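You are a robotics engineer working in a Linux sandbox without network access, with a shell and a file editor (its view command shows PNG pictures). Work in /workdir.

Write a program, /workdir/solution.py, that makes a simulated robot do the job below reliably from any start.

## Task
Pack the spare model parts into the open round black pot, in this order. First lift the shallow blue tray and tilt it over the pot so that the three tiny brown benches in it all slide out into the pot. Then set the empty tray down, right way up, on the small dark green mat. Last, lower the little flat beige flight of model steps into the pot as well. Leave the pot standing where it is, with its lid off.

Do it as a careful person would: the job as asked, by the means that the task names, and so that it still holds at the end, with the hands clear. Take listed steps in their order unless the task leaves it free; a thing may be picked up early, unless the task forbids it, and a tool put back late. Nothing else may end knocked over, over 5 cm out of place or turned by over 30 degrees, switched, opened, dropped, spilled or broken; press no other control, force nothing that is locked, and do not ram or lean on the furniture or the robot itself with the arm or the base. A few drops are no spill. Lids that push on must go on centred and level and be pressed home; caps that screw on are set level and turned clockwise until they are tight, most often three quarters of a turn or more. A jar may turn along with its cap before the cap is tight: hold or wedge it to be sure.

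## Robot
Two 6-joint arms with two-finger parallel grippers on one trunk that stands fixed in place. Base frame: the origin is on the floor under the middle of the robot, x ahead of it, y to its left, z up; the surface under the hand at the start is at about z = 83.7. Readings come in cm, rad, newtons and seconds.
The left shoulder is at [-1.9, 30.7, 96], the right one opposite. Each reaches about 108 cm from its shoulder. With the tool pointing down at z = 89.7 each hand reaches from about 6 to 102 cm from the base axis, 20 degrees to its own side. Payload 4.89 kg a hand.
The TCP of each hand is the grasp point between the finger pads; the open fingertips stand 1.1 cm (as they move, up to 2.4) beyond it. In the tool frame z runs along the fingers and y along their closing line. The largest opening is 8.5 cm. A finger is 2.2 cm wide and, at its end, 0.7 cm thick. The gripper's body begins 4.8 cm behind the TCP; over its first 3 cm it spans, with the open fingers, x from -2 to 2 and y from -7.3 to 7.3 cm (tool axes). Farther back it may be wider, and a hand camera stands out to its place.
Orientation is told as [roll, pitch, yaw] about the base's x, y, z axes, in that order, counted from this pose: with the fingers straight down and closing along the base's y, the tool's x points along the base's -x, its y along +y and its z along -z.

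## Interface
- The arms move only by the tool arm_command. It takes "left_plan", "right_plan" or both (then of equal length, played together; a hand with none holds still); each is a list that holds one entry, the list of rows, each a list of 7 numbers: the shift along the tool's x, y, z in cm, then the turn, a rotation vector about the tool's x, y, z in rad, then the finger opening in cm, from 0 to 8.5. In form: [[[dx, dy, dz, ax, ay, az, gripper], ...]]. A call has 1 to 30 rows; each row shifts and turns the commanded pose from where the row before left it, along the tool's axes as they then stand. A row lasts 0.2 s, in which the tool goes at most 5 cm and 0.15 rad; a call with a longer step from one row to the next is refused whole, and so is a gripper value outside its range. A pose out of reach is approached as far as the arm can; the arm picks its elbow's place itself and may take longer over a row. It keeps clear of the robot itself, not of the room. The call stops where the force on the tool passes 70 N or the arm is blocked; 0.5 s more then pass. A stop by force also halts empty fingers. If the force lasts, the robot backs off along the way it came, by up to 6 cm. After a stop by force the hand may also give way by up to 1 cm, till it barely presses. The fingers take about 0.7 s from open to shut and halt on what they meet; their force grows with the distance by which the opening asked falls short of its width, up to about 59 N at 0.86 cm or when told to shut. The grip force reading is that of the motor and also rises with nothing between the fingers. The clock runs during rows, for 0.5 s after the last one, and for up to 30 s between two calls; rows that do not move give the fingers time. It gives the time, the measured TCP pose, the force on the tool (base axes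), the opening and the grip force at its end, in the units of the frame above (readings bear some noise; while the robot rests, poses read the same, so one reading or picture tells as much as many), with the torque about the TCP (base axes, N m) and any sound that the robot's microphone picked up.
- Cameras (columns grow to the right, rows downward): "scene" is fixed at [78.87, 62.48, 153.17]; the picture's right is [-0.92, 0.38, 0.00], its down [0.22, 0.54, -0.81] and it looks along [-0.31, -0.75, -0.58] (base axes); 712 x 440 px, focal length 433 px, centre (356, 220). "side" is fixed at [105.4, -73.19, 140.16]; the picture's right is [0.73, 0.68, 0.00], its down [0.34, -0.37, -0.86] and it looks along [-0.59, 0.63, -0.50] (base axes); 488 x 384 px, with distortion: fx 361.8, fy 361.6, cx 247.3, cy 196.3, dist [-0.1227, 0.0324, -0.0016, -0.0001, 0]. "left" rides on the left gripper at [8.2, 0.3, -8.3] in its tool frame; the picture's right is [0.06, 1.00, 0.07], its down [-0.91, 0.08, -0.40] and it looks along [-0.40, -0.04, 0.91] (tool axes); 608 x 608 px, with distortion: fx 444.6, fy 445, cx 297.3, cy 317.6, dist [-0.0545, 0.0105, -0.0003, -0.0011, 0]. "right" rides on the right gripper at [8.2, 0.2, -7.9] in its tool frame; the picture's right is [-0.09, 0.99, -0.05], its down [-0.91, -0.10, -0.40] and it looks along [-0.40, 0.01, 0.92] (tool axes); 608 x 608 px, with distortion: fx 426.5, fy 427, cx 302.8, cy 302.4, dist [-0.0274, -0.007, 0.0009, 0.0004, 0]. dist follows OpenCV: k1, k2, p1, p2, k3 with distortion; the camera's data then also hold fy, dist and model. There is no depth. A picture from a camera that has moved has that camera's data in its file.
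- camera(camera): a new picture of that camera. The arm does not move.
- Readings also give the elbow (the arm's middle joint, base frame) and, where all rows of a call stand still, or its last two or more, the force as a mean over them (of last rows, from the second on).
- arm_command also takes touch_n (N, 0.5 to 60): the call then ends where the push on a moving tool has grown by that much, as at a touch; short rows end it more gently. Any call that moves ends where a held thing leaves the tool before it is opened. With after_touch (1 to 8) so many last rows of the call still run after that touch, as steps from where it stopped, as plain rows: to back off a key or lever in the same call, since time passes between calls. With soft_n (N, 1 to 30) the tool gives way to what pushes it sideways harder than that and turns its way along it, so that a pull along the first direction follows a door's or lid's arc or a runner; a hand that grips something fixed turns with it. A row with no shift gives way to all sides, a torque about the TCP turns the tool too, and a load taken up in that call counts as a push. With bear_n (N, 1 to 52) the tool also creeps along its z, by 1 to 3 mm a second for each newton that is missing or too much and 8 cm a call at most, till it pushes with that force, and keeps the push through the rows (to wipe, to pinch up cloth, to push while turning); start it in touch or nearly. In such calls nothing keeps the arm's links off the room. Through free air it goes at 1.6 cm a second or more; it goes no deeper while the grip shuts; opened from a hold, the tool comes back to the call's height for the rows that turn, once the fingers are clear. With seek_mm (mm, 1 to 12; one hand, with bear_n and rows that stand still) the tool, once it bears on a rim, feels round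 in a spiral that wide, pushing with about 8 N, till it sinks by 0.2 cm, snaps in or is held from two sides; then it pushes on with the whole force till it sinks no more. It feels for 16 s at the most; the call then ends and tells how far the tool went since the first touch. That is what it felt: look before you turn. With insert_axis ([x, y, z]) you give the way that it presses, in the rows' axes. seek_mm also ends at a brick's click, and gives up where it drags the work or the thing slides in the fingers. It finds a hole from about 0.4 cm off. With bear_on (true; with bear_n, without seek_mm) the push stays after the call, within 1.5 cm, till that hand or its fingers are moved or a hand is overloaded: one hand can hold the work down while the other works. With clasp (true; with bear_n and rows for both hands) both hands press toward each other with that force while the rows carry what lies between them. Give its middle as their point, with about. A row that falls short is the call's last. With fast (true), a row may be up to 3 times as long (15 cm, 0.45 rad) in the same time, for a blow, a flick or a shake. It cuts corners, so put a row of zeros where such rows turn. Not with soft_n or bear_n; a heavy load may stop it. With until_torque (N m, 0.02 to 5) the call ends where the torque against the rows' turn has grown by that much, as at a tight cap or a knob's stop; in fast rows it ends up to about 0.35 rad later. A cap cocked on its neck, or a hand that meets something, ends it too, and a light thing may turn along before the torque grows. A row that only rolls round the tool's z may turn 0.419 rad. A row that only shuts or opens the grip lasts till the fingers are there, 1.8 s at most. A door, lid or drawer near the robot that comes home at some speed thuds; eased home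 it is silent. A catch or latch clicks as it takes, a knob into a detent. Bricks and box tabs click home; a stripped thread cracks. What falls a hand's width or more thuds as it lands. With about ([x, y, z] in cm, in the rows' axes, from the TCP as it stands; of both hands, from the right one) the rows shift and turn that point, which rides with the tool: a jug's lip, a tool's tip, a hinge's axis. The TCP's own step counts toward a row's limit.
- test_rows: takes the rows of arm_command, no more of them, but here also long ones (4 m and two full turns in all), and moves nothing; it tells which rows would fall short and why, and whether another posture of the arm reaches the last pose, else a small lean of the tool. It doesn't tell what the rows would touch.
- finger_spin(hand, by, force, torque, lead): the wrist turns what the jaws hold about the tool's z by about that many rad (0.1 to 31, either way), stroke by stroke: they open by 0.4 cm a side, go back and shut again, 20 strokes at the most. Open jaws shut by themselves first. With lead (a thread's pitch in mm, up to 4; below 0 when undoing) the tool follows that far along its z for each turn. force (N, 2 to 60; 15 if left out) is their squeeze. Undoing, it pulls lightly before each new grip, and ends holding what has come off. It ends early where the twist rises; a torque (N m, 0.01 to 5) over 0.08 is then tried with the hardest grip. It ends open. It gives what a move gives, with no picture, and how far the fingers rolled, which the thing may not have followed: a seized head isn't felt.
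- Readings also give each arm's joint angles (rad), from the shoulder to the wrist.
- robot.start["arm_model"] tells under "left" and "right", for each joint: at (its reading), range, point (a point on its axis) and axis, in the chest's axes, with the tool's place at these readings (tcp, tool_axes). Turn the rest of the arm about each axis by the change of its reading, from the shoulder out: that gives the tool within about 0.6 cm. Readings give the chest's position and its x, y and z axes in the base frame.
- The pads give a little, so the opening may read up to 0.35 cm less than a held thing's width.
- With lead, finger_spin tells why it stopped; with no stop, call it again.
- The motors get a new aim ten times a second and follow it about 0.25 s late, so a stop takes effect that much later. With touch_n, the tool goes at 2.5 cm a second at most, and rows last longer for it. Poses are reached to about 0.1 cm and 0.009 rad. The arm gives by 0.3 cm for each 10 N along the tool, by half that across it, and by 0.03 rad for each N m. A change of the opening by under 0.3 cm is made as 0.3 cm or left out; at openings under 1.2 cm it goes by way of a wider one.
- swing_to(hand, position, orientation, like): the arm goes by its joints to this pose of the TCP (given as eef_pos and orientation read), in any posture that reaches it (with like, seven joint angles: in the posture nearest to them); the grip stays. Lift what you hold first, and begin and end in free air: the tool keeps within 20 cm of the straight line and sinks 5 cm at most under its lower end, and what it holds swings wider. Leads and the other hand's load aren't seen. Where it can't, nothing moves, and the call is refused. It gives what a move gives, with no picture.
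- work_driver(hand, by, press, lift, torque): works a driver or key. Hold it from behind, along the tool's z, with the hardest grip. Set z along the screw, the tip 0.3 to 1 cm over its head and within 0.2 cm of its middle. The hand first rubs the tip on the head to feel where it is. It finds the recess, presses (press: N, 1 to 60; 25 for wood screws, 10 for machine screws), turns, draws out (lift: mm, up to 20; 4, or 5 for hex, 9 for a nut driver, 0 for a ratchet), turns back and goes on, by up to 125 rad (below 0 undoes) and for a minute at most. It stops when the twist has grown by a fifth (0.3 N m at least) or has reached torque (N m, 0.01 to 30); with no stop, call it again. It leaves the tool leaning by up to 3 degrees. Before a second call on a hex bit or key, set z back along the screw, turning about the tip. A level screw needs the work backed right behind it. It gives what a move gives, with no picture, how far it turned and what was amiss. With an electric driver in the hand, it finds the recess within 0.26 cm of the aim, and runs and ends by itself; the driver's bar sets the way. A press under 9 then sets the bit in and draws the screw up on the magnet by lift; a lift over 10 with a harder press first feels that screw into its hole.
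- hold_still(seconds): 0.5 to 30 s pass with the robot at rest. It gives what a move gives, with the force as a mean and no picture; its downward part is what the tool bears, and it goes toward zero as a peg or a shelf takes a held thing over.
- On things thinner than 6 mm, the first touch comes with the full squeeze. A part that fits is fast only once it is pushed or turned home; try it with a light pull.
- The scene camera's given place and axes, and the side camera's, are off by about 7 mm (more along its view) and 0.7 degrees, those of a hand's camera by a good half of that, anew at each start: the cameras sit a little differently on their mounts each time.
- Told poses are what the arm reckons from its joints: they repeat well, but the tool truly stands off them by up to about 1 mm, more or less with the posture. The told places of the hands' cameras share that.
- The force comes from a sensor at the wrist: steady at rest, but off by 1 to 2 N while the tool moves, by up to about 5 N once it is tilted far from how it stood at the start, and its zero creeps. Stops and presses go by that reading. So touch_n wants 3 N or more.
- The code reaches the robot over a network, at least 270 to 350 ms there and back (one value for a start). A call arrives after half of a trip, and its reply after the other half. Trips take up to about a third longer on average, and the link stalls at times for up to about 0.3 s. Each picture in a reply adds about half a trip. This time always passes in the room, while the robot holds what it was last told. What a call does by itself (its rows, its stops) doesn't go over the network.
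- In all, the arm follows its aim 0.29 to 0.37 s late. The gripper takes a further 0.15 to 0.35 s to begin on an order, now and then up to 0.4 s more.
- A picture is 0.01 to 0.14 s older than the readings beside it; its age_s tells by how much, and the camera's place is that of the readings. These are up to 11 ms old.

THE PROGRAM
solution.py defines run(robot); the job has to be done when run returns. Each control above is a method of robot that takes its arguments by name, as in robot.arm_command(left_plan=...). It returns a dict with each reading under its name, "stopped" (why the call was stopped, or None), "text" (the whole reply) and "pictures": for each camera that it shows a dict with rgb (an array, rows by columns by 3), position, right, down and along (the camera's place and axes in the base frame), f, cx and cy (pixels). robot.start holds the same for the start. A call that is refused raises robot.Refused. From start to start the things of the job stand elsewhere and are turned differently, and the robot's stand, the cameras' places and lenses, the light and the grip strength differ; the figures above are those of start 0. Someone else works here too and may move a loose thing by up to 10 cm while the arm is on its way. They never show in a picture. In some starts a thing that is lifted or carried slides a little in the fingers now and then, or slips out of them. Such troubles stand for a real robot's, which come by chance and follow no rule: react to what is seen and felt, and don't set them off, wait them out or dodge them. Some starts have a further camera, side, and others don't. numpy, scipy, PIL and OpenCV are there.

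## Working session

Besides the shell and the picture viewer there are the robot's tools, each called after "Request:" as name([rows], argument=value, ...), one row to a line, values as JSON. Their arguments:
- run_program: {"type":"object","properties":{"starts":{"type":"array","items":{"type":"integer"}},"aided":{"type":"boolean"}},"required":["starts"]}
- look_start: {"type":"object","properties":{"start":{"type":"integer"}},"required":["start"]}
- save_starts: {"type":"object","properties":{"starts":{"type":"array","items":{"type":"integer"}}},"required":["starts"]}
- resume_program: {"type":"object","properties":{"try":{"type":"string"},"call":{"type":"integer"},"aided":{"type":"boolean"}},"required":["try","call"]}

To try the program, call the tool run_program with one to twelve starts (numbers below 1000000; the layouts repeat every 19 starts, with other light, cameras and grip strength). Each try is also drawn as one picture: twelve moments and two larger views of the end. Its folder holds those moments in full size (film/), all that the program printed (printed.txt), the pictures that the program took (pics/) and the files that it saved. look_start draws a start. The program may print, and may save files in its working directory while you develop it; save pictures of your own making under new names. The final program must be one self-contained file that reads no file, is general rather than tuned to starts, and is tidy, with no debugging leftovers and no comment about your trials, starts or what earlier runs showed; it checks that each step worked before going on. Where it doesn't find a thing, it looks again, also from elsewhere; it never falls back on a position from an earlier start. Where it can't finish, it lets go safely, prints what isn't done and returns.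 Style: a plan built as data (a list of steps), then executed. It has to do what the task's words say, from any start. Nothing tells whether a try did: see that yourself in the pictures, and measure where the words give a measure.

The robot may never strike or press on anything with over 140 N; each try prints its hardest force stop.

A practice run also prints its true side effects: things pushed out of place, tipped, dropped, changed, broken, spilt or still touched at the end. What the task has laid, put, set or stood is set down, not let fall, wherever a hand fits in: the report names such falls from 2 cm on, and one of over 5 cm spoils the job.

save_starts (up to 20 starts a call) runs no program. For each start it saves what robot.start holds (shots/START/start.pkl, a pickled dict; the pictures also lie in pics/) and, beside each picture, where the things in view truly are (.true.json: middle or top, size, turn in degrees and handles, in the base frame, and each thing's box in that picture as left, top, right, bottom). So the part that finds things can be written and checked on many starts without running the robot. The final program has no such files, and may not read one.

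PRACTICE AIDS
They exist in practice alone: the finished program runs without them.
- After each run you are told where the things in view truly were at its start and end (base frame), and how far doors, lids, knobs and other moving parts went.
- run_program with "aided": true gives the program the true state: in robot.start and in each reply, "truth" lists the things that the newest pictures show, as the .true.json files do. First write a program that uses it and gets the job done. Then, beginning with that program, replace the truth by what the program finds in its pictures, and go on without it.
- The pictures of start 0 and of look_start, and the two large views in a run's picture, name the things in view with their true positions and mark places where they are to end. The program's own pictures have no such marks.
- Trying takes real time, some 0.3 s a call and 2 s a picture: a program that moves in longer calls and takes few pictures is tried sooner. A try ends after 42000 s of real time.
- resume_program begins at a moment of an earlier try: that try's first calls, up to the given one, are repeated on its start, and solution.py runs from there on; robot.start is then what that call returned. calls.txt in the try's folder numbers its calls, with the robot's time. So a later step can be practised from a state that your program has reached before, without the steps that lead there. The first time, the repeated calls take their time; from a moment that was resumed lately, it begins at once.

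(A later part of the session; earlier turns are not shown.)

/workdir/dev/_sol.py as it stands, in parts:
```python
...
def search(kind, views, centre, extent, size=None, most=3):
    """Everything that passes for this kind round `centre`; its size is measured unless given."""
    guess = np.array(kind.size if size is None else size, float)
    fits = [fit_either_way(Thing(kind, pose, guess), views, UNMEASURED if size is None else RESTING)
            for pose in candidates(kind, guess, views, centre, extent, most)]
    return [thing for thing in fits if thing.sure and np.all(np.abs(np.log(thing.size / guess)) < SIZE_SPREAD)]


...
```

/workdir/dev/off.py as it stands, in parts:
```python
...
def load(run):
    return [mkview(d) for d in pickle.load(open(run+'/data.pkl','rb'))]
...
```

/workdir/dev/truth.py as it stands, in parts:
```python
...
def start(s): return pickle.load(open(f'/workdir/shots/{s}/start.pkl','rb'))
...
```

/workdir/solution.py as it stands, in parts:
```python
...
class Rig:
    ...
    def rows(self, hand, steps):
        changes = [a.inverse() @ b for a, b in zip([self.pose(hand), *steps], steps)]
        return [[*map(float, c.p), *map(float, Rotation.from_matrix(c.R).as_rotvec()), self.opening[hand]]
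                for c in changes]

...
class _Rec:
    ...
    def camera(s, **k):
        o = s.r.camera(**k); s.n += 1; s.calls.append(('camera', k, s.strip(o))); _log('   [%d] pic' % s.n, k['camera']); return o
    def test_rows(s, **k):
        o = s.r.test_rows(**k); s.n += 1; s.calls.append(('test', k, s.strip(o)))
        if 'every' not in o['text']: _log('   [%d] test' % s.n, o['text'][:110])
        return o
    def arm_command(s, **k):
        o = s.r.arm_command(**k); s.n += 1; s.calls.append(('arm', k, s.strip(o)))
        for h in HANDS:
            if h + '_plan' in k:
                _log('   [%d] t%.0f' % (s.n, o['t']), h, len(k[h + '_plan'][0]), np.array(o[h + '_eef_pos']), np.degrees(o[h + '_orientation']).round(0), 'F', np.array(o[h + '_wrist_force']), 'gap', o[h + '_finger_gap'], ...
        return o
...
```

```bash
cd /workdir; sed -n '/== lift the steps/,$p' runs/029_start62/log.txt | cut -c1-260 | head -50; cat dev/t_slips.py; for r in 022 029 012 013 017; do python3 dev/t_slips.py $r; done
```

```text
== lift the steps
   [72] t134 left 14 [53.49 23.42 98.62] [ 0. -0.  0.] F [ 0.8 -0.6  0.1] gap 8.51  
   [73] pic left
 update True steps p[52.48 23.77 82.85] yaw 146.6 tilt 0.0 size[7.33 4.13 1.35] sup 0.98 fill 1.00 seen 1.00
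   [74] t139 left 13 [54.64 22.31 86.74] [  0.  -0. -33.] F [ 0.2 -1.4  0.7] gap 5.51  
   [75] pic left
   [76] pic right
 update True steps p[52.41 23.79 82.85] yaw 146.5 tilt 0.0 size[7.33 4.13 1.35] sup 0.96 fill 1.00 seen 0.90
   [77] t142 left 2 [54.5  22.37 86.23] [  0.  -0. -34.] F [ 0.6 -1.3  0.8] gap 5.51  
   [78] t145 left 13 [54.56 22.39 84.2 ] [  0.  -0. -34.] F [ 0.5 -1.   1.8] gap 5.51 eft hand): the force on the tool changed b 
   [79] pic left
 update True steps p[52.37 23.79 82.85] yaw 146.6 tilt 0.0 size[7.33 4.13 1.35] sup 0.81 fill 1.00 seen 0.74
   [80] t147 left 1 [54.56 22.4  84.44] [  0.  -0. -34.] F [ 0.9 -1.1  0.7] gap 5.51  
   [81] t149 left 2 [54.56 22.4  84.48] [  0.  -0. -34.] F [ 0.9 -1.   1.1] gap 4.22  
   [82] pic left
 update True steps p[52.29 23.82 82.86] yaw 145.5 tilt 0.0 size[7.3  4.26 1.37] sup 0.99 fill 1.00 seen 0.65
   [83] t151 left 3 [54.53 22.36 87.49] [ -0.   0. -34.] F [ 0.5 -1.3  0.1] gap 4.22  
   [84] pic left
 held moved [ 0.01 -0.01  0.05] 0.1deg steps p[52.25 23.78 85.93] yaw 145.4 tilt 0.5 size[7.3  4.26 1.37] sup 0.98 fill 1.00 seen 0.64
== lower the steps into the pot
   [85] t155 left 14 [54.92 -1.37 88.64] [  0.  -0. -41.] F [ 0.7 -0.5  0.1] gap 4.22  
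   [87] t159 right 14 [ 42.86 -38.16 121.31] [ -0. -25.  70.] F [ 0.   0.5 -0.2] gap 8.51  
   [88] pic right
   [89] pic left
 held moved [-0.    0.   -0.13] 1.8deg steps p[52.88  0.35 86.93] yaw 137.6 tilt 1.9 size[7.3  4.26 1.37] sup 0.98 fill 1.00 seen 0.81
 update True pot p[ 49.38 -21.6   85.79] yaw 0.0 tilt 0.0 size[11.49 11.49  7.24] sup 0.97 fill 0.99 seen 1.00
   [90] t164 left 17 [ 50.37 -20.58  97.07] [  0. -27. -47.] F [-0.7  0.1  1.1] gap 3.23 eft hand): the held thing left the tool; t 
PRINT lower the steps into the pot: it slipped out of the fingers
   [91] t166 left 2 [ 50.38 -20.56  97.04] [  0. -27. -47.] F [-0.8  0.2  1.2] gap 3.73  
   [92] t167 left 1 [ 50.38 -20.56  97.04] [  0. -27. -47.] F [-0.5  0.1  1.2] gap 3.73  
== check the result
   [93] t173 left 22 [ 40.03  41.97 118.24] [-0.  0. -0.] F [ 0.5 -0.8 -0.1] gap 3.73  
 rest left
   [95] t177 right 14 [ 54.11 -21.13 104.02] [-0. 12.  0.] F [ 0.9 -0.6  1. ] gap 8.51  
   [96] pic right
 update True pot p[ 49.56 -21.37  85.79] yaw 0.0 tilt 0.0 size[11.49 11.49  7.24] sup 0.81 fill 0.70 seen 1.00
 steps_in True
   [98] t181 right 10 [ 76.5   -9.65 104.97] [ 0.  2. -0.] F [ 0.4 -0.1  0.4] gap 8.51  
   [99] pic right
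 update True tray p[ 76.22 -10.04  83.93] yaw -91.7 tilt 0.0 size[13.74  9.57  2.71] sup 0.98 fill 1.00 seen 1.00
 update True mat p[76.33 -9.98 82.44] yaw -92.3 tilt 0.0 size[24.32 11.36  0.54] sup 0.81 fill 0.80 seen 0.79
 benches_in False
== draw the hands back
   [100] t183 left 6 [ 40.01  41.96 118.13] [-0.  0.  0.] F [ 0.5 -1.   0.5] gap 3.73  
 rest left
   [101] t188 right 18 [ 40.02 -41.91 118.2 ] [-0.  0. -0.] F [1.  0.5 0.6] gap 8.51  
 rest right
PRINT done
cpu 8.668313306
import pickle,glob,sys,os,re,numpy as np
for run in [r for a in sys.argv[1:] for r in sorted(glob.glob('/workdir/runs/'+a+'*'))]:
    if not os.path.exists(run+'/calls.pkl'): continue
    log=open(run+'/log.txt').read()
    if 'slipped' not in log and 'slid' not in log and 'nothing' not in log: continue
    pot=np.array(re.search(r'pot p\[([^\]]*)\]',log).group(1).split(),float); tab=float(re.search(r'table ([\d.]+)',log).group(1))
    C=pickle.load(open(run+'/calls.pkl','rb')); out=[]; st=None; prev=C[0][2]
    for kind,k,o in C[1:]:
        if kind!='arm': continue
        h='left' if 'left_plan' in k else 'right'; rows=k[h+'_plan'][0]; op=rows[-1][6]; gap=o[h+'_finger_gap']; p=np.array(o[h+'_eef_pos'])
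        if st and st['h']==h:
            dp=p-np.array(prev[h+'_eef_pos']); st['d']+=abs(dp[2])+np.hypot(*dp[:2])
            if 'left the tool' in (o['stopped'] or ''):
                out.append('%s:SLIP t%.0f d%.0f z%.0f pot%.0f'%(st['w'],o['t']-st['t'],st['d'],p[2]-tab,np.hypot(*(p-pot)[:2]))); st=None
            elif op>gap-.1: out.append('%s:ok t%.0f d%.0f'%(st['w'],o['t']-st['t'],st['d'])); st=None
        elif not st and gap>op+.15 and not np.any(np.array(rows)[:,:6]): st=dict(h=h,t=o['t'],d=0,w='T' if gap<1 else 'S')
        prev=o
    print(os.path.basename(run),' | '.join(out))
022_start40 T:ok t63 d129 | S:SLIP t4 d9 z11 pot56 | S:SLIP t5 d10 z11 pot55 | S:SLIP t4 d10 z11 pot54 | S:ok t31 d75
022_start44 T:ok t61 d131 | S:SLIP t6 d26 z12 pot31 | S:SLIP t6 d24 z12 pot20 | S:ok t24 d47
022_start46 T:ok t62 d143 | S:SLIP t2 d3 z5 pot74 | S:SLIP t5 d18 z12 pot66 | S:SLIP t6 d24 z12 pot55 | S:ok t31 d83
022_start47 T:ok t37 d97 | T:ok t62 d144 | S:SLIP t11 d24 z12 pot34 | S:ok t38 d56
022_start51 T:ok t62 d129 | S:SLIP t2 d3 z5 pot47 | S:SLIP t15 d45 z14 pot15 | S:SLIP t7 d18 z14 pot13 | S:SLIP t6 d14 z14 pot14 | S:ok t23 d38
029_start53 T:ok t63 d137 | S:SLIP t5 d19 z7 pot55 | S:SLIP t6 d21 z7 pot52 | S:ok t34 d80
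029_start55 T:ok t53 d118 | T:ok t19 d38 | S:SLIP t5 d21 z6 pot31 | S:ok t27 d56
029_start56 T:ok t56 d105 | T:ok t19 d39 | S:SLIP t5 d13 z7 pot19 | S:ok t26 d43
029_start59 T:ok t61 d129 | S:ok t15 d41 | S:ok t21 d46
029_start62 T:ok t63 d133 | S:SLIP t16 d56 z15 pot1
013_start24 T:ok t63 d131 | S:SLIP t6 d26 z12 pot28 | S:SLIP t10 d21 z15 pot22 | S:ok t21 d48
013_start26 T:ok t61 d130 | S:SLIP t5 d23 z12 pot45 | S:ok t26 d73
013_start30 T:SLIP t2 d7 z10 pot25 | T:ok t59 d111 | S:ok t28 d72
017_start32 T:SLIP t2 d7 z10 pot26 | T:ok t54 d122 | T:ok t19 d43 | S:ok t30 d72
017_start35 T:ok t57 d123 | T:SLIP t2 d7 z10 pot30 | T:SLIP t2 d7 z10 pot30 | T:ok t20 d41 | S:ok t28 d60
```

View /workdir/runs/029_start62/film.png

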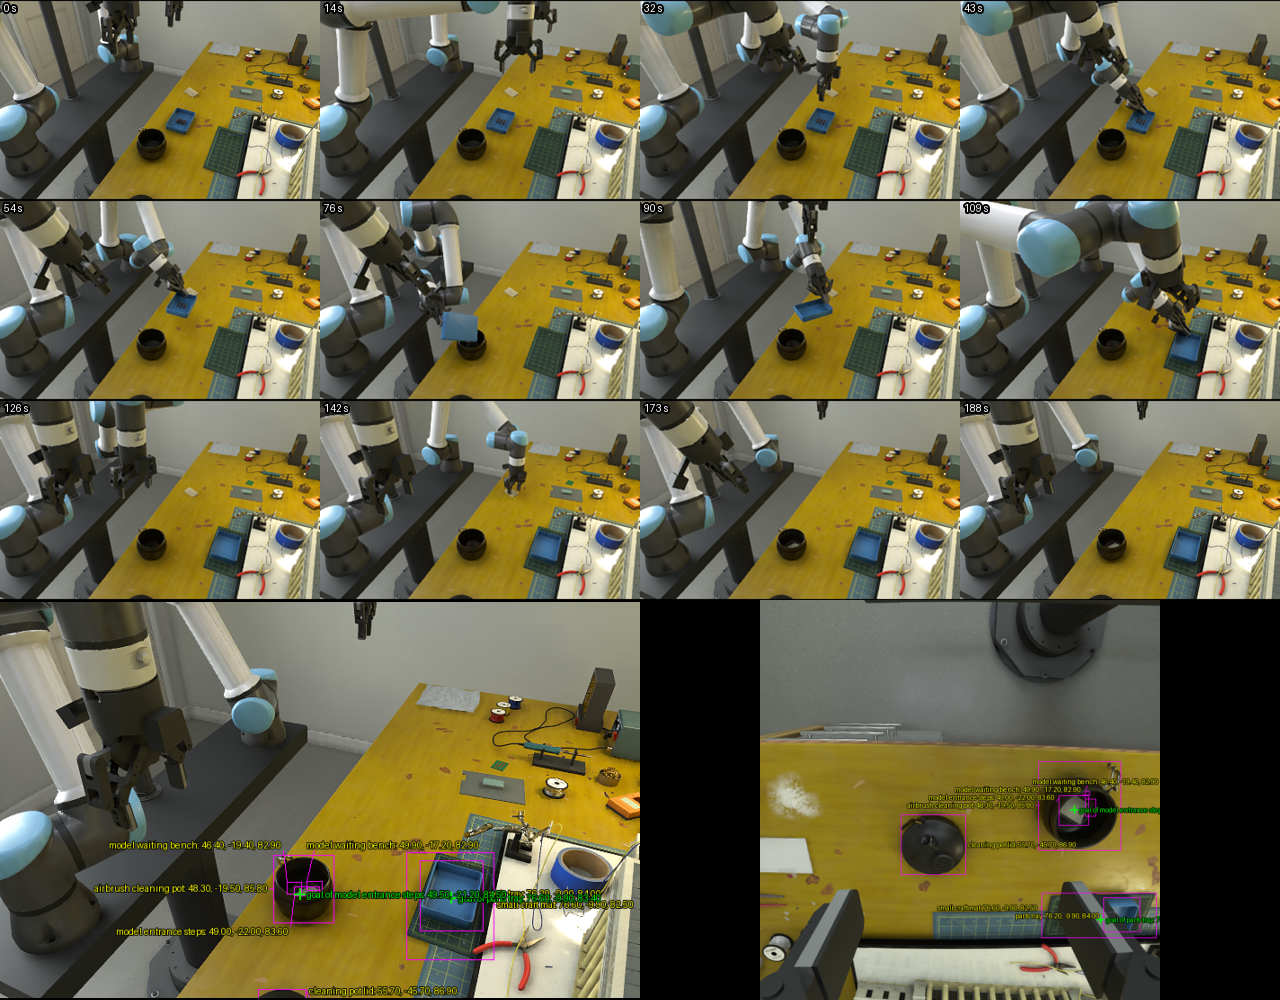

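```bash
cd /workdir && for r in runs/022_* runs/029_* runs/017_* runs/013_*; do echo -n "$(basename $r) S$(grep -c 'PRINT l.*steps.*slipped' $r/log.txt): "; grep 'held moved' $r/log.txt | python3 -c "
import sys,re,numpy as np
o=[]
for i,l in enumerate(sys.stdin):
    m=re.search(r'moved \[([^\]]*)\] ([\d.]+)deg (\w+)',l); v=np.array(m.group(1).split(),float); a=float(m.group(2))
    if np.linalg.norm(v)>0.55 or a>5: o.append('%d:%s h%.1f v%.1f a%.0f'%(i,m.group(3)[0],np.hypot(*v[:2]),v[2],a))
print(' | '.join(o))"; done
```

```text
022_start40 S3: 
022_start41 S0: 
022_start42 S0: 4:t h0.4 v-0.3 a1
022_start43 S0: 
022_start44 S2: 
022_start45 S0: 
022_start46 S3: 
022_start47 S1: 2:t h0.2 v-0.9 a4 | 3:t h0.3 v-0.7 a6 | 7:t h0.7 v-0.2 a0
022_start48 S0: 
022_start49 S0: 4:t h0.9 v0.3 a3
022_start50 S0: 4:t h0.8 v0.3 a4
022_start51 S4: 
029_start52 S0: 4:t h0.7 v-0.7 a0
029_start53 S2: 4:t h0.7 v0.1 a2
029_start54 S0: 
029_start55 S1: 2:t h0.0 v-0.7 a4
029_start56 S1: 3:t h0.8 v-0.3 a1
029_start57 S0: 4:t h1.4 v-0.3 a6
029_start58 S0: 
029_start59 S1: 0:t h0.0 v-0.6 a3
029_start61 S0: 4:t h0.6 v0.0 a4
029_start62 S1: 3:t h0.6 v0.0 a2 | 4:t h0.8 v-0.1 a4
029_start63 S0: 
029_start64 S0: 
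017_start31 S0: 3:t h0.6 v0.3 a0 | 4:t h0.6 v-0.0 a2
017_start32 S0: 3:t h0.5 v-0.2 a0 | 4:t h0.6 v-0.5 a1
017_start33 S0: 3:t h0.5 v0.3 a1
017_start34 S0: 
017_start35 S0: 4:t h0.2 v-0.8 a2
017_start36 S0: 
017_start37 S0: 
017_start38 S0: 4:t h0.6 v-0.1 a1
013_start22 S0: 
013_start23 S0: 
013_start24 S2: 0:t h0.0 v-1.1 a5
013_start25 S0: 
013_start26 S1: 3:t h0.3 v-0.0 a5
013_start28 S0: 8:s h0.1 v-0.1 a9
013_start29 S0: 
013_start30 S0: 4:t h0.6 v-0.1 a3
```

```bash
cd /workdir && python3 - <<'E'
import glob,re
from PIL import Image
ims=[]
for s in (54,58):
    r=f'runs/029_start{s}'
    log=open(r+'/log.txt').read()
    pics=sorted(glob.glob(r+'/pics/*.png'))
    print(len(pics),[p.split('/')[-1] for p in pics[-22:]])
    seg=log[log.index('== leave no bench'):]
    print(seg[:400])
E
```

```text
44 ['051_right.png', '052_left.png', '063_right.png', '064_left.png', '069_right.png', '070_left.png', '076_right.png', '080_left.png', '085_left.png', '089_left.png', '092_left.png', '095_left.png', '096_right.png', '099_left.png', '103_left.png', '105_left.png', '110_right.png', '111_left.png', '114_right.png', '115_left.png', '128_right.png', '131_right.png']
== leave no bench beside the pot
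   [64] t120 right 14 [ 40.02 -42.02 112.68] [ 0. -0. -0.] F [0.2 0.3 0.4] gap 8.51  
 rest right
   [66] t124 left 14 [ 47.43 -22.26 107.56] [  0.  -5. -60.] F [ 0.4  0.  -0.6] gap 8.48  
   [67] pic left
   [69] t128 left 10 [ 54.43 -17.3  106.61] [ -0.   6. -30.] F [-0.3 -0.2  0. ] gap 8.48  
   [70] pic left
 strays []
== lift the steps
   [72] t132 left 14 [74
44 ['050_right.png', '051_left.png', '062_right.png', '063_left.png', '068_right.png', '069_left.png', '076_right.png', '080_left.png', '085_left.png', '088_left.png', '092_left.png', '094_left.png', '095_right.png', '099_left.png', '102_left.png', '104_left.png', '109_right.png', '110_left.png', '113_right.png', '114_left.png', '126_right.png', '129_right.png']
== leave no bench beside the pot
   [64] t118 right 18 [ 39.96 -41.9  111.82] [ 0. -0. -0.] F [-0.3  1.1 -0.5] gap 8.53  
 rest right
   [66] t122 left 14 [ 59.68 -16.72 104.29] [ 0. 12.  0.] F [0.  0.3 0.2] gap 8.53  
   [67] pic left
   [69] t125 left 6 [ 62.97  -5.15 104.29] [ 0. 12. -0.] F [ 0.3 -0.5  0.6] gap 8.53  
   [70] pic left
 strays []
== lift the steps
   [72] t130 left 18 [56.67 35.
```

```bash
cd /workdir && python3 - <<'E'
import numpy as np
from PIL import Image
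fs=['runs/029_start54/pics/085_left.png','runs/029_start54/pics/128_right.png','runs/029_start58/pics/085_left.png','runs/029_start58/pics/126_right.png']
W=Image.new('RGB',(1400,350))
for i,f in enumerate(fs):
    a=np.array(Image.open(f).convert('RGB')).astype(float)
    a=(255*(a/255)**0.6).astype('uint8')
    r=110 if i%2==0 else 130
    cx,cy=300,250
    W.paste(Image.fromarray(a[cy-r:cy+r,cx-r:cx+r]).resize((350,350),Image.LANCZOS),(350*i,0))
W.save('/tmp/b.png')
E
grep -n 'held moved\|PRINT\|==' runs/029_start55/log.txt runs/029_start56/log.txt | cut -c6-130 | head -50; sed -n '/== lower the steps/,/PRINT/p' runs/029_start59/log.txt | cut -c1-200 | head -20
```

```text
029_start55/log.txt:1:== find the things
029_start55/log.txt:24:== lift the tray
029_start55/log.txt:42: held moved [ 0.05  0.   -0.07] 0.0deg tray p[59.09  4.62 87.42] yaw -87.4 tilt 0.1 size[12.22  8.5   
029_start55/log.txt:43:== pour the benches into the pot
029_start55/log.txt:47: held moved [-0. -0. -0.] 0.1deg tray p[59.09  4.6  87.41] yaw -87.4 tilt 0.1 size[12.22  8.5   2.38] 
029_start55/log.txt:52: held moved [-0.01  0.01 -0.73] 4.2deg tray p[62.15 -9.82 86.67] yaw -125.1 tilt 4.3 size[12.22  8.5  
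029_start55/log.txt:58: held moved [ 0.23  0.13 -0.04] 0.7deg tray p[ 65.94 -16.2   91.54] yaw 131.1 tilt 75.0 size[12.22  8.
029_start55/log.txt:67: held moved [ 0.31 -0.22 -0.36] 1.0deg tray p[62.82 -3.   86.84] yaw -124.8 tilt 1.2 size[12.22  8.5  
029_start55/log.txt:69:== set the tray on the mat
029_start55/log.txt:75:PRINT set the tray on the mat: the tray had slid too far in the fingers
029_start55/log.txt:78:== lift the tray
029_start55/log.txt:96: held moved [ 0.03 -0.   -0.03] 0.3deg tray p[59.12  4.57 87.51] yaw -89.8 tilt 0.3 size[12.22  8.5   
029_start55/log.txt:97:== set the tray on the mat
029_start55/log.txt:102: held moved [-0.02 -0.   -0.02] 0.2deg tray p[72.23 -1.3  87.52] yaw -87.1 tilt 0.1 size[12.22  8.5  
029_start55/log.txt:115:== leave no bench beside the pot
029_start55/log.txt:123:== lift the steps
029_start55/log.txt:141: held moved [ 0.   -0.01 -0.11] 0.2deg steps p[59.45 32.32 81.03] yaw -76.8 tilt 0.2 size[6.21 3.73 1
029_start55/log.txt:142:== lower the steps into the pot
029_start55/log.txt:144:PRINT lower the steps into the pot: it slipped out of the fingers
029_start55/log.txt:147:== lift the steps
029_start55/log.txt:165: held moved [-0.01  0.01 -0.  ] 0.2deg steps p[58.79 19.39 81.14] yaw -37.3 tilt 0.2 size[6.44 3.73 1
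029_start55/log.txt:166:== lower the steps into the pot
029_start55/log.txt:171: held moved [-0.04  0.03  0.12] 1.3deg steps p[57.48  5.89 82.41] yaw -35.7 tilt 1.2 size[6.44 3.73 1
029_start55/log.txt:176: held moved [ 0.1  -0.08 -0.09] 0.8deg steps p[ 61.8  -17.49  88.22] yaw -38.8 tilt 28.3 size[6.44 3.
029_start55/log.txt:184:== check the result
029_start55/log.txt:196:== draw the hands back
029_start55/log.txt:201:PRINT done
029_start56/log.txt:1:== find the things
029_start56/log.txt:24:== lift the tray
029_start56/log.txt:42: held moved [ 0.07  0.   -0.05] 0.4deg tray p[63.83 -3.94 88.9 ] yaw -88.8 tilt 0.5 size[12.4   8.64  
029_start56/log.txt:43:== pour the benches into the pot
029_start56/log.txt:47: held moved [-0.03 -0.    0.02] 0.0deg tray p[63.8  -3.96 88.91] yaw -88.8 tilt 0.5 size[12.4   8.64  
029_start56/log.txt:52: held moved [-0.1   0.07  0.07] 1.4deg tray p[ 63.51 -11.39  89.19] yaw -125.1 tilt 1.2 size[12.4   8.
029_start56/log.txt:58: held moved [ 0.84  0.08 -0.31] 0.6deg tray p[ 68.1  -18.11  92.78] yaw 127.4 tilt 75.1 size[12.4   8.
029_start56/log.txt:67: held moved [ 0.13 -0.09 -0.37] 4.3deg tray p[63.99 -4.49 88.79] yaw -125.0 tilt 4.0 size[12.4   8.64 
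029_start56/log.txt:69:== set the tray on the mat
029_start56/log.txt:75:PRINT set the tray on the mat: the tray had slid too far in the fingers
029_start56/log.txt:78:== lift the tray
029_start56/log.txt:96: held moved [ 0.04  0.   -0.07] 0.7deg tray p[63.92 -3.91 88.98] yaw -89.2 tilt 0.8 size[12.4   8.64  
029_start56/log.txt:97:== set the tray on the mat
029_start56/log.txt:102: held moved [ 0.01  0.   -0.03] 0.1deg tray p[ 76.96 -10.65  89.08] yaw -89.3 tilt 0.2 size[12.4   8.
029_start56/log.txt:115:== leave no bench beside the pot
029_start56/log.txt:123:== lift the steps
029_start56/log.txt:141: held moved [ 0.   -0.01  0.05] 0.2deg steps p[70.94  8.03 82.7 ] yaw -75.3 tilt 0.2 size[6.24 3.75 1
029_start56/log.txt:142:== lower the steps into the pot
029_start56/log.txt:144:PRINT lower the steps into the pot: it slipped out of the fingers
029_start56/log.txt:147:== lift the steps
029_start56/log.txt:165: held moved [-0.01  0.01 -0.02] 0.2deg steps p[67.6   4.26 82.7 ] yaw -57.4 tilt 0.2 size[6.44 3.75 1
029_start56/log.txt:166:== lower the steps into the pot
029_start56/log.txt:171: held moved [-0.01  0.01  0.01] 0.1deg steps p[62.27 -2.77 83.91] yaw -39.4 tilt 0.6 size[6.44 3.75 1
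== lower the steps into the pot
   [88] t161 left 26 [58.28 -0.65 81.81] [ -0.   0. -39.] F [-0.5  0.5  0.5] gap 3.72  
   [90] t165 right 14 [ 44.4  -43.51 113.14] [  0. -22.  70.] F [ 1.6 -0.6 -0.7] gap 8.53 eft hand): the held thing left the tool; t 
PRINT lower the steps into the pot: it slipped out of the fingers
== lower the steps into the pot
   [107] pic right
   [108] pic left
 held moved [ 0.   -0.   -0.01] 0.0deg steps p[56.5   0.29 78.94] yaw 132.3 tilt 0.4 size[6.41 3.7  1.19] sup 0.99 fill 0.92 seen 0.68
 update True pot p[ 50.17 -26.84  78.41] yaw 0.0 tilt 0.0 size[10.21 10.21  6.17] sup 0.97 fill 1.00 seen 1.00
   [109] t195 left 21 [ 50.79 -27.34  88.1 ] [ -0. -24. -49.] F [ 0.2 -0.4  0.8] gap 3.72  
   [110] pic right
   [111] pic left
 held moved [ 0.02 -0.02  0.06] 0.7deg steps p[ 50.03 -26.48  85.72] yaw 131.0 tilt 24.2 size[6.41 3.7  1.19] sup 0.99 fill 0.79 seen 0.67
 update True pot p[ 50.19 -26.79  78.41] yaw 0.0 tilt 0.0 size[10.21 10.21  6.17] sup 0.81 fill 0.99 seen 1.49
   [112] t197 left 2 [ 50.57 -27.3   87.03] [ -0. -24. -49.] F [ 0.9 -0.2  1.1] gap 3.72  
   [113] t203 left 23 [ 50.62 -27.35  80.08] [ -0. -24. -50.] F [0.3 0.2 1.4] gap 3.72 eft hand): the force on the tool changed b 
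   [114] t205 left 12 [ 50.63 -27.41  79.97] [ -0. -19. -49.] F [0.1 0.  2.7] gap 3.72 ft hand): the force on the tool changed by 
   [115] t207 left 4 [ 50.59 -27.35  79.99] [  0. -19. -50.] F [-0.2 -0.4  0.8] gap 4.16  
   [116] t209 left 5 [ 50.64 -27.41  83.02] [  0. -19. -50.] F [ 0.8 -0.1  0.1] gap 4.16  
   [117] t212 left 8 [ 50.62 -27.41  92.29] [  0. -19. -50.] F [0.6 0.2 0. ] gap 4.16  
```

View /tmp/b.png

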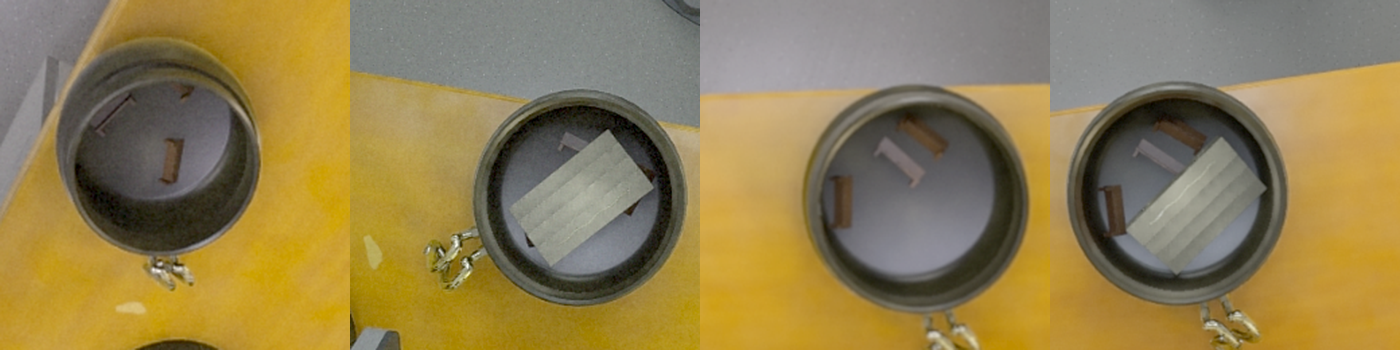

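```bash
cd /workdir && ls runs | grep -E '^02[3-7]|^01[01]'; python3 dev/t_slips.py 023; for r in runs/023*; do echo $r; grep -E 'held moved.*steps|PRINT' $r/log.txt | cut -c1-110; done; ls dev; grep -l 'steps.*size\[[0-9. ]* 1\.[0-9]* *[34]\.[0-9]* *\]' runs/*/log.txt
```

```text
010_start1
011_start1
023_start40
023_start46
023_start51
024_start41
025_start39
025_start42
025_start43
025_start45
025_start48
025_start50
026_start42
026_start45
027_start42
023_start40 S:ok t33 d95 | S:SLIP t9 d29 z10 pot55 | S:ok t37 d111 | S:SLIP t2 d3 z5 pot62
023_start46 S:SLIP t19 d74 z10 pot74 | S:ok t33 d98 | S:ok t35 d103 | S:ok t32 d100
023_start51 S:ok t37 d118 | S:SLIP t10 d33 z10 pot51 | S:ok t37 d118 | S:SLIP t5 d13 z10 pot48
runs/023_start40
 held moved [-0.05  0.02 -0.03] 0.2deg steps p[49.58 36.2  78.94] yaw -112.1 tilt 0.3 size[6.4  3.79 1.09] sup
PRINT ends 1.25 1.74 1.74 1.79 1.79 1.86 1.86 1.95
 held moved [-0.05  0.    0.14] 0.3deg steps p[49.88 27.55 79.  ] yaw -89.5 tilt 0.4 size[6.41 3.79 1.09] sup 
PRINT ends 1.27 1.27 it slipped out of the fingers
 held moved [-0.04 -0.15  0.04] 1.9deg steps p[50.16 23.98 78.96] yaw -103.2 tilt 1.9 size[6.19 3.67 1.06] sup
PRINT width 1.73 1.80 1.77 1.78 1.79 1.75 1.76 1.70
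PRINT width it slipped out of the fingers
PRINT done
runs/023_start46
 held moved [ 0.02 -0.01 -0.01] 0.3deg steps p[70.31 27.81 87.54] yaw -110.9 tilt 0.3 size[7.31 4.33 1.41] sup
PRINT ends 0.85 0.91 0.88 0.86 0.87 0.87 it slipped out of the fingers
 held moved [-0.02  0.01  0.02] 0.2deg steps p[70.07 28.55 87.62] yaw -113.0 tilt 0.2 size[7.28 4.33 1.41] sup
PRINT ends 0.87 0.93 0.90 0.92 0.89 0.93 0.92 0.89
 held moved [0.   0.04 0.01] 0.6deg steps p[70.22 27.13 87.53] yaw -89.5 tilt 0.6 size[7.14 4.21 1.38] sup 0.9
PRINT width 1.78 1.78 1.68 1.72 1.77 1.75 1.72 1.70
 held moved [-0.03  0.    0.05] 0.6deg steps p[69.92 27.39 87.6 ] yaw -0.9 tilt 0.6 size[7.25 4.19 1.39] sup 0
PRINT width 1.61 1.62 1.55 1.52 1.61 1.62 1.59 1.56
PRINT done
runs/023_start51
 held moved [-0.51  0.49  0.81] 5.7deg steps p[52.59 20.86 87.28] yaw -133.9 tilt 5.7 size[7.25 4.31 1.44] sup
PRINT ends 0.97 1.36 1.42 1.40 1.37 1.35 1.42 1.39 the steps did not come to rest where it should
 held moved [-0.17 -0.41 -0.02] 6.1deg steps p[52.42 20.45 87.26] yaw -140.0 tilt 5.7 size[7.25 4.31 1.44] sup
 held moved [-0.17 -0.25 -0.01] 4.6deg steps p[52.42 20.61 87.27] yaw 41.5 tilt 5.7 size[7.25 4.31 1.44] sup 0
 held moved [-1.97  0.    2.32] 15.2deg steps p[53.39 20.43 88.76] yaw -90.0 tilt 15.2 size[7.25 4.29 1.44] su
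PRINT ends 0.99 0.97 it slipped out of the fingers
 held moved [-0.    0.01  0.03] 0.6deg steps p[53.64 26.73 86.43] yaw -57.0 tilt 0.6 size[7.13 4.18 1.41] sup 
PRINT width 1.91 1.94 2.04 2.06 2.02 2.07 2.11 2.09 the steps did not come to rest where it should
 held moved [-0.85  0.33  0.01] 9.9deg steps p[52.79 27.06 86.44] yaw -47.2 tilt 0.6 size[7.13 4.18 1.41] sup 
 held moved [-0.77  0.27  0.01] 9.6deg steps p[52.87 27.   86.44] yaw 132.6 tilt 0.6 size[7.13 4.18 1.41] sup 
 held moved [ 0.03 -0.05 -0.  ] 0.2deg steps p[57.9  20.75 86.39] yaw 120.4 tilt 0.3 size[7.22 4.1  1.4 ] sup 
PRINT width it slipped out of the fingers
PRINT done
_sol.py
aided_full.py
build.py
cal_005_start1.pkl
cal_005_start11.pkl
cal_005_start2.pkl
cal_005_start3.pkl
cal_005_start4.pkl
cal_005_start5.pkl
cal_005_start8.pkl
cal_005_start9.pkl
cam0.py
ed.py
h.png
lib0.py
m.png
mont.py
off.py
pr.sh
rp.py
scene_a.png
scene_b.png
scene_c.png
sum.sh
t_brown.py
t_cal.py
t_col.py
t_draw.py
t_find.py
t_flip.py
t_in.py
t_lift.py
t_placed.py
t_room.py
t_room2.py
t_slips.py
t_steps.py
t_stray.py
t_stray2.py
t_stray3.py
t_track.py
t_v.py
t_v2.py
t_x.py
tail.py
truth.py
x.py
x_ends.py
x_fault.py
x_fault2.py
x_grip.py
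x_miss.py
z.png
```

```bash
cd /workdir && ls shots | sort -n | tr '\n' ' '; python3 - <<'E'
import glob,json
for d in sorted(glob.glob('shots/*'),key=lambda s:int(s.split('/')[1])):
    T={}
    for f in glob.glob(d+'/**/*.true.json',recursive=True):
        j=json.load(open(f)); j=j if isinstance(j,list) else j.get('things',j)
        for t in j: T[t['name']]=t
    s=T.get('model entrance steps'); m=T.get('small craft mat')
    if s and (s['size'][2]>1.6 or s['middle'][2]-m['middle'][2]>0.55): print(d,s)
print(s)
E
cat dev/x_ends.py | head -60; cat dev/ed.py
```

```text
0 1 2 3 4 5 6 7 8 9 10 11 12 13 14 15 16 17 18 19 
_straddles = straddles
_MODE = ['ends']
def straddles(steps, outward):
    g = list(_straddles(steps, outward))
    return g[2:] if _MODE[0] == 'ends' else g[:2]
Job._put_aside = Job.put_aside
Job.put_aside = lambda s: None
def _exp(job):
    rig = job.rig
    job.free_place = job.things[STEPS].pose.p
    for mode in ('ends', 'ends', 'width', 'width'):
        _MODE[0] = mode; out = []
        try:
            job.lift_steps(); h = job.hand; home = rig.pose(h).raised(5)
            for i in range(8):
                rig.move(h, [home.shifted([0, 5 * (-1) ** i, 0])], stride=2.2)
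                o = rig.robot.camera(camera=h)
                T = o['truth']; T = T if isinstance(T, list) else T.get('things', T)
                for t in T:
                    if 'steps' in t['name']: out.append('%.2f' % rig.pose(h).inverse().place(t.get('centre', t.get('middle')))[2])
            job._put_aside()
        except Setback as e:
            out.append(str(e)); job.recover(e)
        print(mode, *out)
    job.inspected = True
PLAN[1:] = [Step('exp', _exp, lambda j: j.inspected, 1)]
def edit(p,*pairs):
    p='/workdir/src/'+p; s=open(p).read()
    for a,b in pairs:
        assert s.count(a)==1,(p,a,s.count(a))
        s=s.replace(a,b)
    open(p,'w').write(s)Traceback (most recent call last):
  File "<stdin>", line 8, in <module>
KeyError: 'middle'
```

```bash
cd /workdir && python3 - <<'E'
import glob,json
for d in sorted(glob.glob('shots/*'),key=lambda s:int(s.split('/')[1])):
    T={}
    for f in glob.glob(d+'/**/*.true.json',recursive=True):
        j=json.load(open(f)); j=j if isinstance(j,list) else j.get('things',j)
        for t in j: T[t['name']]=t
    s=T.get('model entrance steps')
    if s: print(d,{k:v for k,v in s.items() if k not in('name','box')})
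E
```

```text
shots/0 {'centre': [60.0, 21.0, 84.3], 'size': [7.2, 4.1, 1.2], 'yaw': -137.0, 'tilt': 0, 'foot_top_z': [83.7, 84.9]}
shots/1 {'centre': [55.3, 35.1, 76.6], 'size': [6.8, 3.9, 1.1], 'yaw': 175.0, 'tilt': 0, 'foot_top_z': [76.0, 77.1]}
shots/2 {'centre': [49.3, 35.3, 75.9], 'size': [6.5, 3.7, 1.1], 'yaw': 67.0, 'tilt': 0, 'foot_top_z': [75.4, 76.5]}
shots/3 {'centre': [60.6, 17.4, 84.8], 'size': [7.5, 4.3, 1.2], 'yaw': -84.0, 'tilt': 0, 'foot_top_z': [84.2, 85.4]}
shots/4 {'centre': [45.0, 19.3, 84.9], 'size': [7.5, 4.3, 1.2], 'yaw': -152.0, 'tilt': 0, 'foot_top_z': [84.2, 85.5]}
shots/5 {'centre': [52.6, 23.9, 82.8], 'size': [7.4, 4.2, 1.2], 'yaw': -33.0, 'tilt': 0, 'foot_top_z': [82.2, 83.5]}
shots/6 {'centre': [49.0, 34.0, 83.8], 'size': [7.5, 4.3, 1.2], 'yaw': 153.0, 'tilt': 0, 'foot_top_z': [83.1, 84.4]}
shots/7 {'centre': [52.0, 17.0, 85.5], 'size': [7.2, 4.1, 1.2], 'yaw': 147.0, 'tilt': 0, 'foot_top_z': [84.9, 86.1]}
shots/8 {'centre': [70.1, 27.4, 84.5], 'size': [7.6, 4.3, 1.3], 'yaw': 69.0, 'tilt': 0, 'foot_top_z': [83.9, 85.1]}
shots/9 {'centre': [66.9, 15.0, 87.1], 'size': [7.4, 4.2, 1.2], 'yaw': -120.0, 'tilt': 0, 'foot_top_z': [86.5, 87.7]}
shots/10 {'centre': [73.8, 20.8, 87.3], 'size': [7.6, 4.3, 1.3], 'yaw': -161.0, 'tilt': 0, 'foot_top_z': [86.7, 88.0]}
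shots/11 {'centre': [64.7, 26.7, 75.8], 'size': [6.5, 3.7, 1.1], 'yaw': 134.0, 'tilt': 0, 'foot_top_z': [75.3, 76.3]}
shots/12 {'centre': [66.1, 8.9, 84.2], 'size': [7.4, 4.2, 1.2], 'yaw': 35.0, 'tilt': 0, 'foot_top_z': [83.6, 84.8]}
shots/13 {'centre': [53.3, 20.8, 83.4], 'size': [7.3, 4.2, 1.2], 'yaw': 46.0, 'tilt': 0, 'foot_top_z': [82.7, 84.0]}
shots/14 {'centre': [62.5, 13.8, 81.5], 'size': [7.3, 4.1, 1.2], 'yaw': 130.0, 'tilt': 0, 'foot_top_z': [80.9, 82.1]}
shots/15 {'centre': [58.8, 49.9, 84.1], 'size': [7.4, 4.3, 1.2], 'yaw': 128.0, 'tilt': 0, 'foot_top_z': [83.5, 84.7]}
shots/16 {'centre': [73.9, 3.1, 77.2], 'size': [6.7, 3.8, 1.1], 'yaw': -17.0, 'tilt': 0, 'foot_top_z': [76.7, 77.8]}
shots/17 {'centre': [59.2, 32.3, 78.1], 'size': [6.6, 3.8, 1.1], 'yaw': 101.0, 'tilt': 0, 'foot_top_z': [77.6, 78.7]}
shots/18 {'centre': [70.9, 7.9, 79.7], 'size': [6.7, 3.8, 1.1], 'yaw': 103.0, 'tilt': 0, 'foot_top_z': [79.1, 80.2]}
shots/19 {'centre': [60.0, 21.0, 84.3], 'size': [7.2, 4.1, 1.2], 'yaw': -137.0, 'tilt': 0, 'foot_top_z': [83.7, 84.9]}
```

Request:
save_starts(starts=[1000,1001,1002,1003,1004,1005,1006,1007,1008,1009,1010,1011,1012,1013,1014,1015,1016,1017,1018,1019])

```text
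shots/1000: start.pkl, pics/000_scene.true.json, pics/000_right.true.json, pics/000_left.true.json, pics/000_side.true.json
shots/1001: start.pkl, pics/000_scene.true.json, pics/000_right.true.json, pics/000_left.true.json, pics/000_side.true.json
shots/1002: start.pkl, pics/000_scene.true.json, pics/000_right.true.json, pics/000_left.true.json, pics/000_side.true.json
shots/1003: start.pkl, pics/000_scene.true.json, pics/000_right.true.json, pics/000_left.true.json, pics/000_side.true.json
shots/1004: start.pkl, pics/000_scene.true.json, pics/000_right.true.json, pics/000_left.true.json, pics/000_side.true.json
shots/1005: start.pkl, pics/000_scene.true.json, pics/000_right.true.json, pics/000_left.true.json, pics/000_side.true.json
shots/1006: start.pkl, pics/000_scene.true.json, pics/000_right.true.json, pics/000_left.true.json, pics/000_side.true.json
shots/1007: start.pkl, pics/000_scene.true.json, pics/000_right.true.json, pics/000_left.true.json, pics/000_side.true.json
shots/1008: start.pkl, pics/000_scene.true.json, pics/000_right.true.json, pics/000_left.true.json, pics/000_side.true.json
shots/1009: start.pkl, pics/000_scene.true.json, pics/000_right.true.json, pics/000_left.true.json, pics/000_side.true.json
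shots/1010: start.pkl, pics/000_scene.true.json, pics/000_right.true.json, pics/000_left.true.json, pics/000_side.true.json
shots/1011: start.pkl, pics/000_scene.true.json, pics/000_right.true.json, pics/000_left.true.json, pics/000_side.true.json
shots/1012: start.pkl, pics/000_scene.true.json, pics/000_right.true.json, pics/000_left.true.json, pics/000_side.true.json
shots/1013: start.pkl, pics/000_scene.true.json, pics/000_right.true.json, pics/000_left.true.json, pics/000_side.true.json
shots/1014: start.pkl, pics/000_scene.true.json, pics/000_right.true.json, pics/000_left.true.json, pics/000_side.true.json
shots/1015: start.pkl, pics/000_scene.true.json, pics/000_right.true.json, pics/000_left.true.json, pics/000_side.true.json
shots/1016: start.pkl, pics/000_scene.true.json, pics/000_right.true.json, pics/000_left.true.json, pics/000_side.true.json
shots/1017: start.pkl, pics/000_scene.true.json, pics/000_right.true.json, pics/000_left.true.json, pics/000_side.true.json
shots/1018: start.pkl, pics/000_scene.true.json, pics/000_right.true.json, pics/000_left.true.json, pics/000_side.true.json
shots/1019: start.pkl, pics/000_scene.true.json, pics/000_right.true.json, pics/000_left.true.json, pics/000_side.true.json
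```

```bash
cd /workdir; python3 - <<'E'
import glob,json
o=[]
for d in sorted(glob.glob('shots/10??')):
    T={}
    for f in glob.glob(d+'/**/*.true.json',recursive=True):
        j=json.load(open(f)); j=j if isinstance(j,list) else j.get('things',j)
        for t in j: T[t['name']]=t
    s=T.get('model entrance steps')
    o.append((int(d[6:])%19,s['tilt'],s['size'][0]) if s else None)
print(o)
E
```

```text
[(12, 0, 7.4), (13, 0, 7.3), (14, 0, 7.3), (15, 0, 7.4), (16, 0, 6.7), (17, 0, 6.6), (18, 0, 6.7), (0, 0, 7.2), (1, 0, 6.8), (2, 0, 6.5), (3, 0, 7.5), (4, 0, 7.5), (5, 0, 7.4), (6, 0, 7.5), (7, 0, 7.2), (8, 0, 7.6), (9, 0, 7.4), (10, 0, 7.6), (11, 0, 6.5), (12, 0, 7.4)]
```

```bash
cd /workdir && cat > dev/mk_replay.py <<'E'
import pickle,sys,numpy as np
cases=[]
for run in sys.argv[1:]:
    C=pickle.load(open('/workdir/runs/'+run+'/calls.pkl','rb'))
    slip=next(i for i,(k,a,o) in enumerate(C) if k=='arm' and 'left the tool' in (o['stopped'] or ''))
    def isgrip(i):
        k,a,o=C[i]
        if k!='arm': return False
        h='left' if 'left_plan' in a else 'right'; rows=np.array(a[h+'_plan'][0])
        return not rows[:,:6].any() and o[h+'_finger_gap']>rows[-1,6]+.5
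    g=max(i for i in range(slip) if isgrip(i))
    h='left' if 'left_plan' in C[g][1] else 'right'
    prev=max(i for i in range(g) if C[i][0]=='arm')
    cases.append((h,list(map(float,C[prev][2][h+'_eef_pos'])),[(k,a) for k,a,o in C[g:slip+1]]))
    print(run,'resume at',g-1,'t',C[prev][2]['t'],'slip call',slip)
src='''import numpy as np
CASES=%r
def run(robot):
    h,p,calls=min(CASES,key=lambda c:np.linalg.norm(np.array(c[1])-robot.start[c[0]+'_eef_pos']))
    for k,a in calls:
        if k=='camera': robot.camera(**a)
        if k=='test': robot.test_rows(**a)
        if k=='arm':
            if h+'_plan' in a:
                for r in a[h+'_plan'][0]: r[6]=0.0
            o=robot.arm_command(**a); print(o[h+'_eef_pos'],o[h+'_finger_gap'],(o['stopped'] or '')[30:60])
    o=robot.camera(camera=h); T=o['truth']; T=T if isinstance(T,list) else T.get('things',T)
    print([(t['centre'],t['tilt']) for t in T if 'steps' in t['name']])
''' % cases
open('/workdir/solution.py','w').write(src)
E
python3 dev/mk_replay.py 029_start53 029_start55 029_start56 029_start62 029_start59 022_start40 022_start44 022_start47; sed -n 1,4p runs/029_start62/calls.txt | cut -c1-200; grep -n 't *=* *14[5-9]' runs/029_start62/calls.txt | cut -c1-150;  sed -n 78,84p runs/029_start62/calls.txt | cut -c1-150
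```

```text
029_start53 resume at 81 t 149.0 slip call 86
029_start55 resume at 103 t 181.6 slip call 108
029_start56 resume at 103 t 184.9 slip call 108
029_start62 resume at 80 t 146.7 slip call 90
029_start59 resume at 83 t 150.1 slip call 90
022_start40 resume at 80 t 149.0 slip call 85
022_start44 resume at 77 t 137.5 slip call 82
022_start47 resume at 115 t 211.3 slip call 121
1 2.5 s arm_command
2 2.8 s camera
3 3.3 s camera
4 6.3 s arm_command
78 144.9 s arm_command
79 145.2 s camera
80 146.7 s arm_command
81 148.7 s arm_command
82 149.0 s camera
83 150.9 s arm_command
84 151.2 s camera
```

Request:
resume_program(try="029_start62", call=80, aided=true)

```text
start 62: the program ran to its end; ended at 166 s after 11 calls; force stops 0; side effects: model entrance steps was let fall 7 cm into its place; picture: runs/031_start62/film.png
truly, at the start (base frame, cm): parts tray middle [54.9, -1.3, 83.6], turned -93.0 degrees; airbrush cleaning pot middle [48.3, -19.5, 85.8], turned -145.0 degrees; model waiting bench middle [53.5, -1.2, 83.2], turned -93.0 degrees; model waiting bench middle [56.4, -1.3, 83.2], turned -93.0 degrees; model waiting bench middle [54.9, -1.3, 83.2], turned -93.0 degrees; small craft mat middle [76.6, -9.9, 82.5], turned -93.0 degrees; model entrance steps middle [52.6, 23.9, 82.8], turned -33.0 degrees
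truly, at the end (base frame, cm): parts tray middle [76.2, -9.9, 84.0], turned -92.0 degrees; airbrush cleaning pot middle [48.3, -19.5, 85.8], turned -145.0 degrees; model waiting bench middle [51.0, -17.8, 82.9], turned 164.0 degrees; model waiting bench middle [45.8, -22.8, 82.9], turned -64.0 degrees; model waiting bench middle [49.9, -23.0, 82.9], turned -144.0 degrees; small craft mat middle [76.6, -9.9, 82.5], turned -93.0 degrees; model entrance steps middle [50.0, -20.4, 83.9], turned 172.0 degrees; cleaning pot lid middle [55.7, -45.7, 86.9], turned -93.0 degrees; pliers handle middle [85.7, -20.0, 85.2], turned to 34.0 degrees (shut 0.0, open 50.0); yellow strip lead middle [89.0, -13.6, 90.7]; magnifier middle [79.0, 6.6, 88.1], turned to -0.2 degrees (shut -5.0, open 95.0); blue strip lead middle [87.4, -6.7, 87.1]; long-nose pliers middle [89.5, -20.9, 85.2], turned 60.0 degrees; clip wing nut middle [86.9, 1.2, 92.2], turned to -0.0 degrees (shut -180.0, open 90.0); clip arm middle [88.7, 0.0, 94.9], turned to -0.0 degrees (shut -60.0, open 60.0); magnifier wing nut middle [84.9, 5.9, 91.3], turned to 0.0 degrees (shut -180.0, open 90.0)
truly, parts that move: magnifier turns from -5 (shut) to 95 (open) degrees: -0.1 at the start, -0.2 to -0.1 on the way, -0.2 at the end; magnifier wing nut turns from -180 (shut) to 90 (open) degrees: 0 at the start, 0 to 0 on the way, 0 at the end; spare-clamp wing nut turns from -180 (shut) to 90 (open) degrees: 0 at the start, 0 to 0 on the way, 0 at the end; spare clamp pin turns from -50 (shut) to 50 (open) degrees: -0 at the start, -0 to -0 on the way, -0 at the end; stand cross bar turns from -60 (shut) to 60 (open) degrees: 0 at the start, 0 to 0 on the way, 0 at the end; bar wing nut turns from -180 (shut) to 90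 (open) degrees: 0 at the start, 0 to 0 on the way, 0 at the end; clip arm turns from -60 (shut) to 60 (open) degrees: -0 at the start, -0 to -0 on the way, -0 at the end; clip wing nut turns from -180 (shut) to 90 (open) degrees: -0 at the start, -0 to -0 on the way, -0 at the end
[54.54, 22.37, 84.49] 4.22 
[54.55, 22.37, 87.41] 4.22 
[54.91, -1.38, 88.61] 4.22 
[54.92, -1.36, 88.62] 4.22 
[50.33, -20.52, 96.99] 0.0  the held thing left the tool;
[([50.0, -20.4, 83.9], 8)]
```

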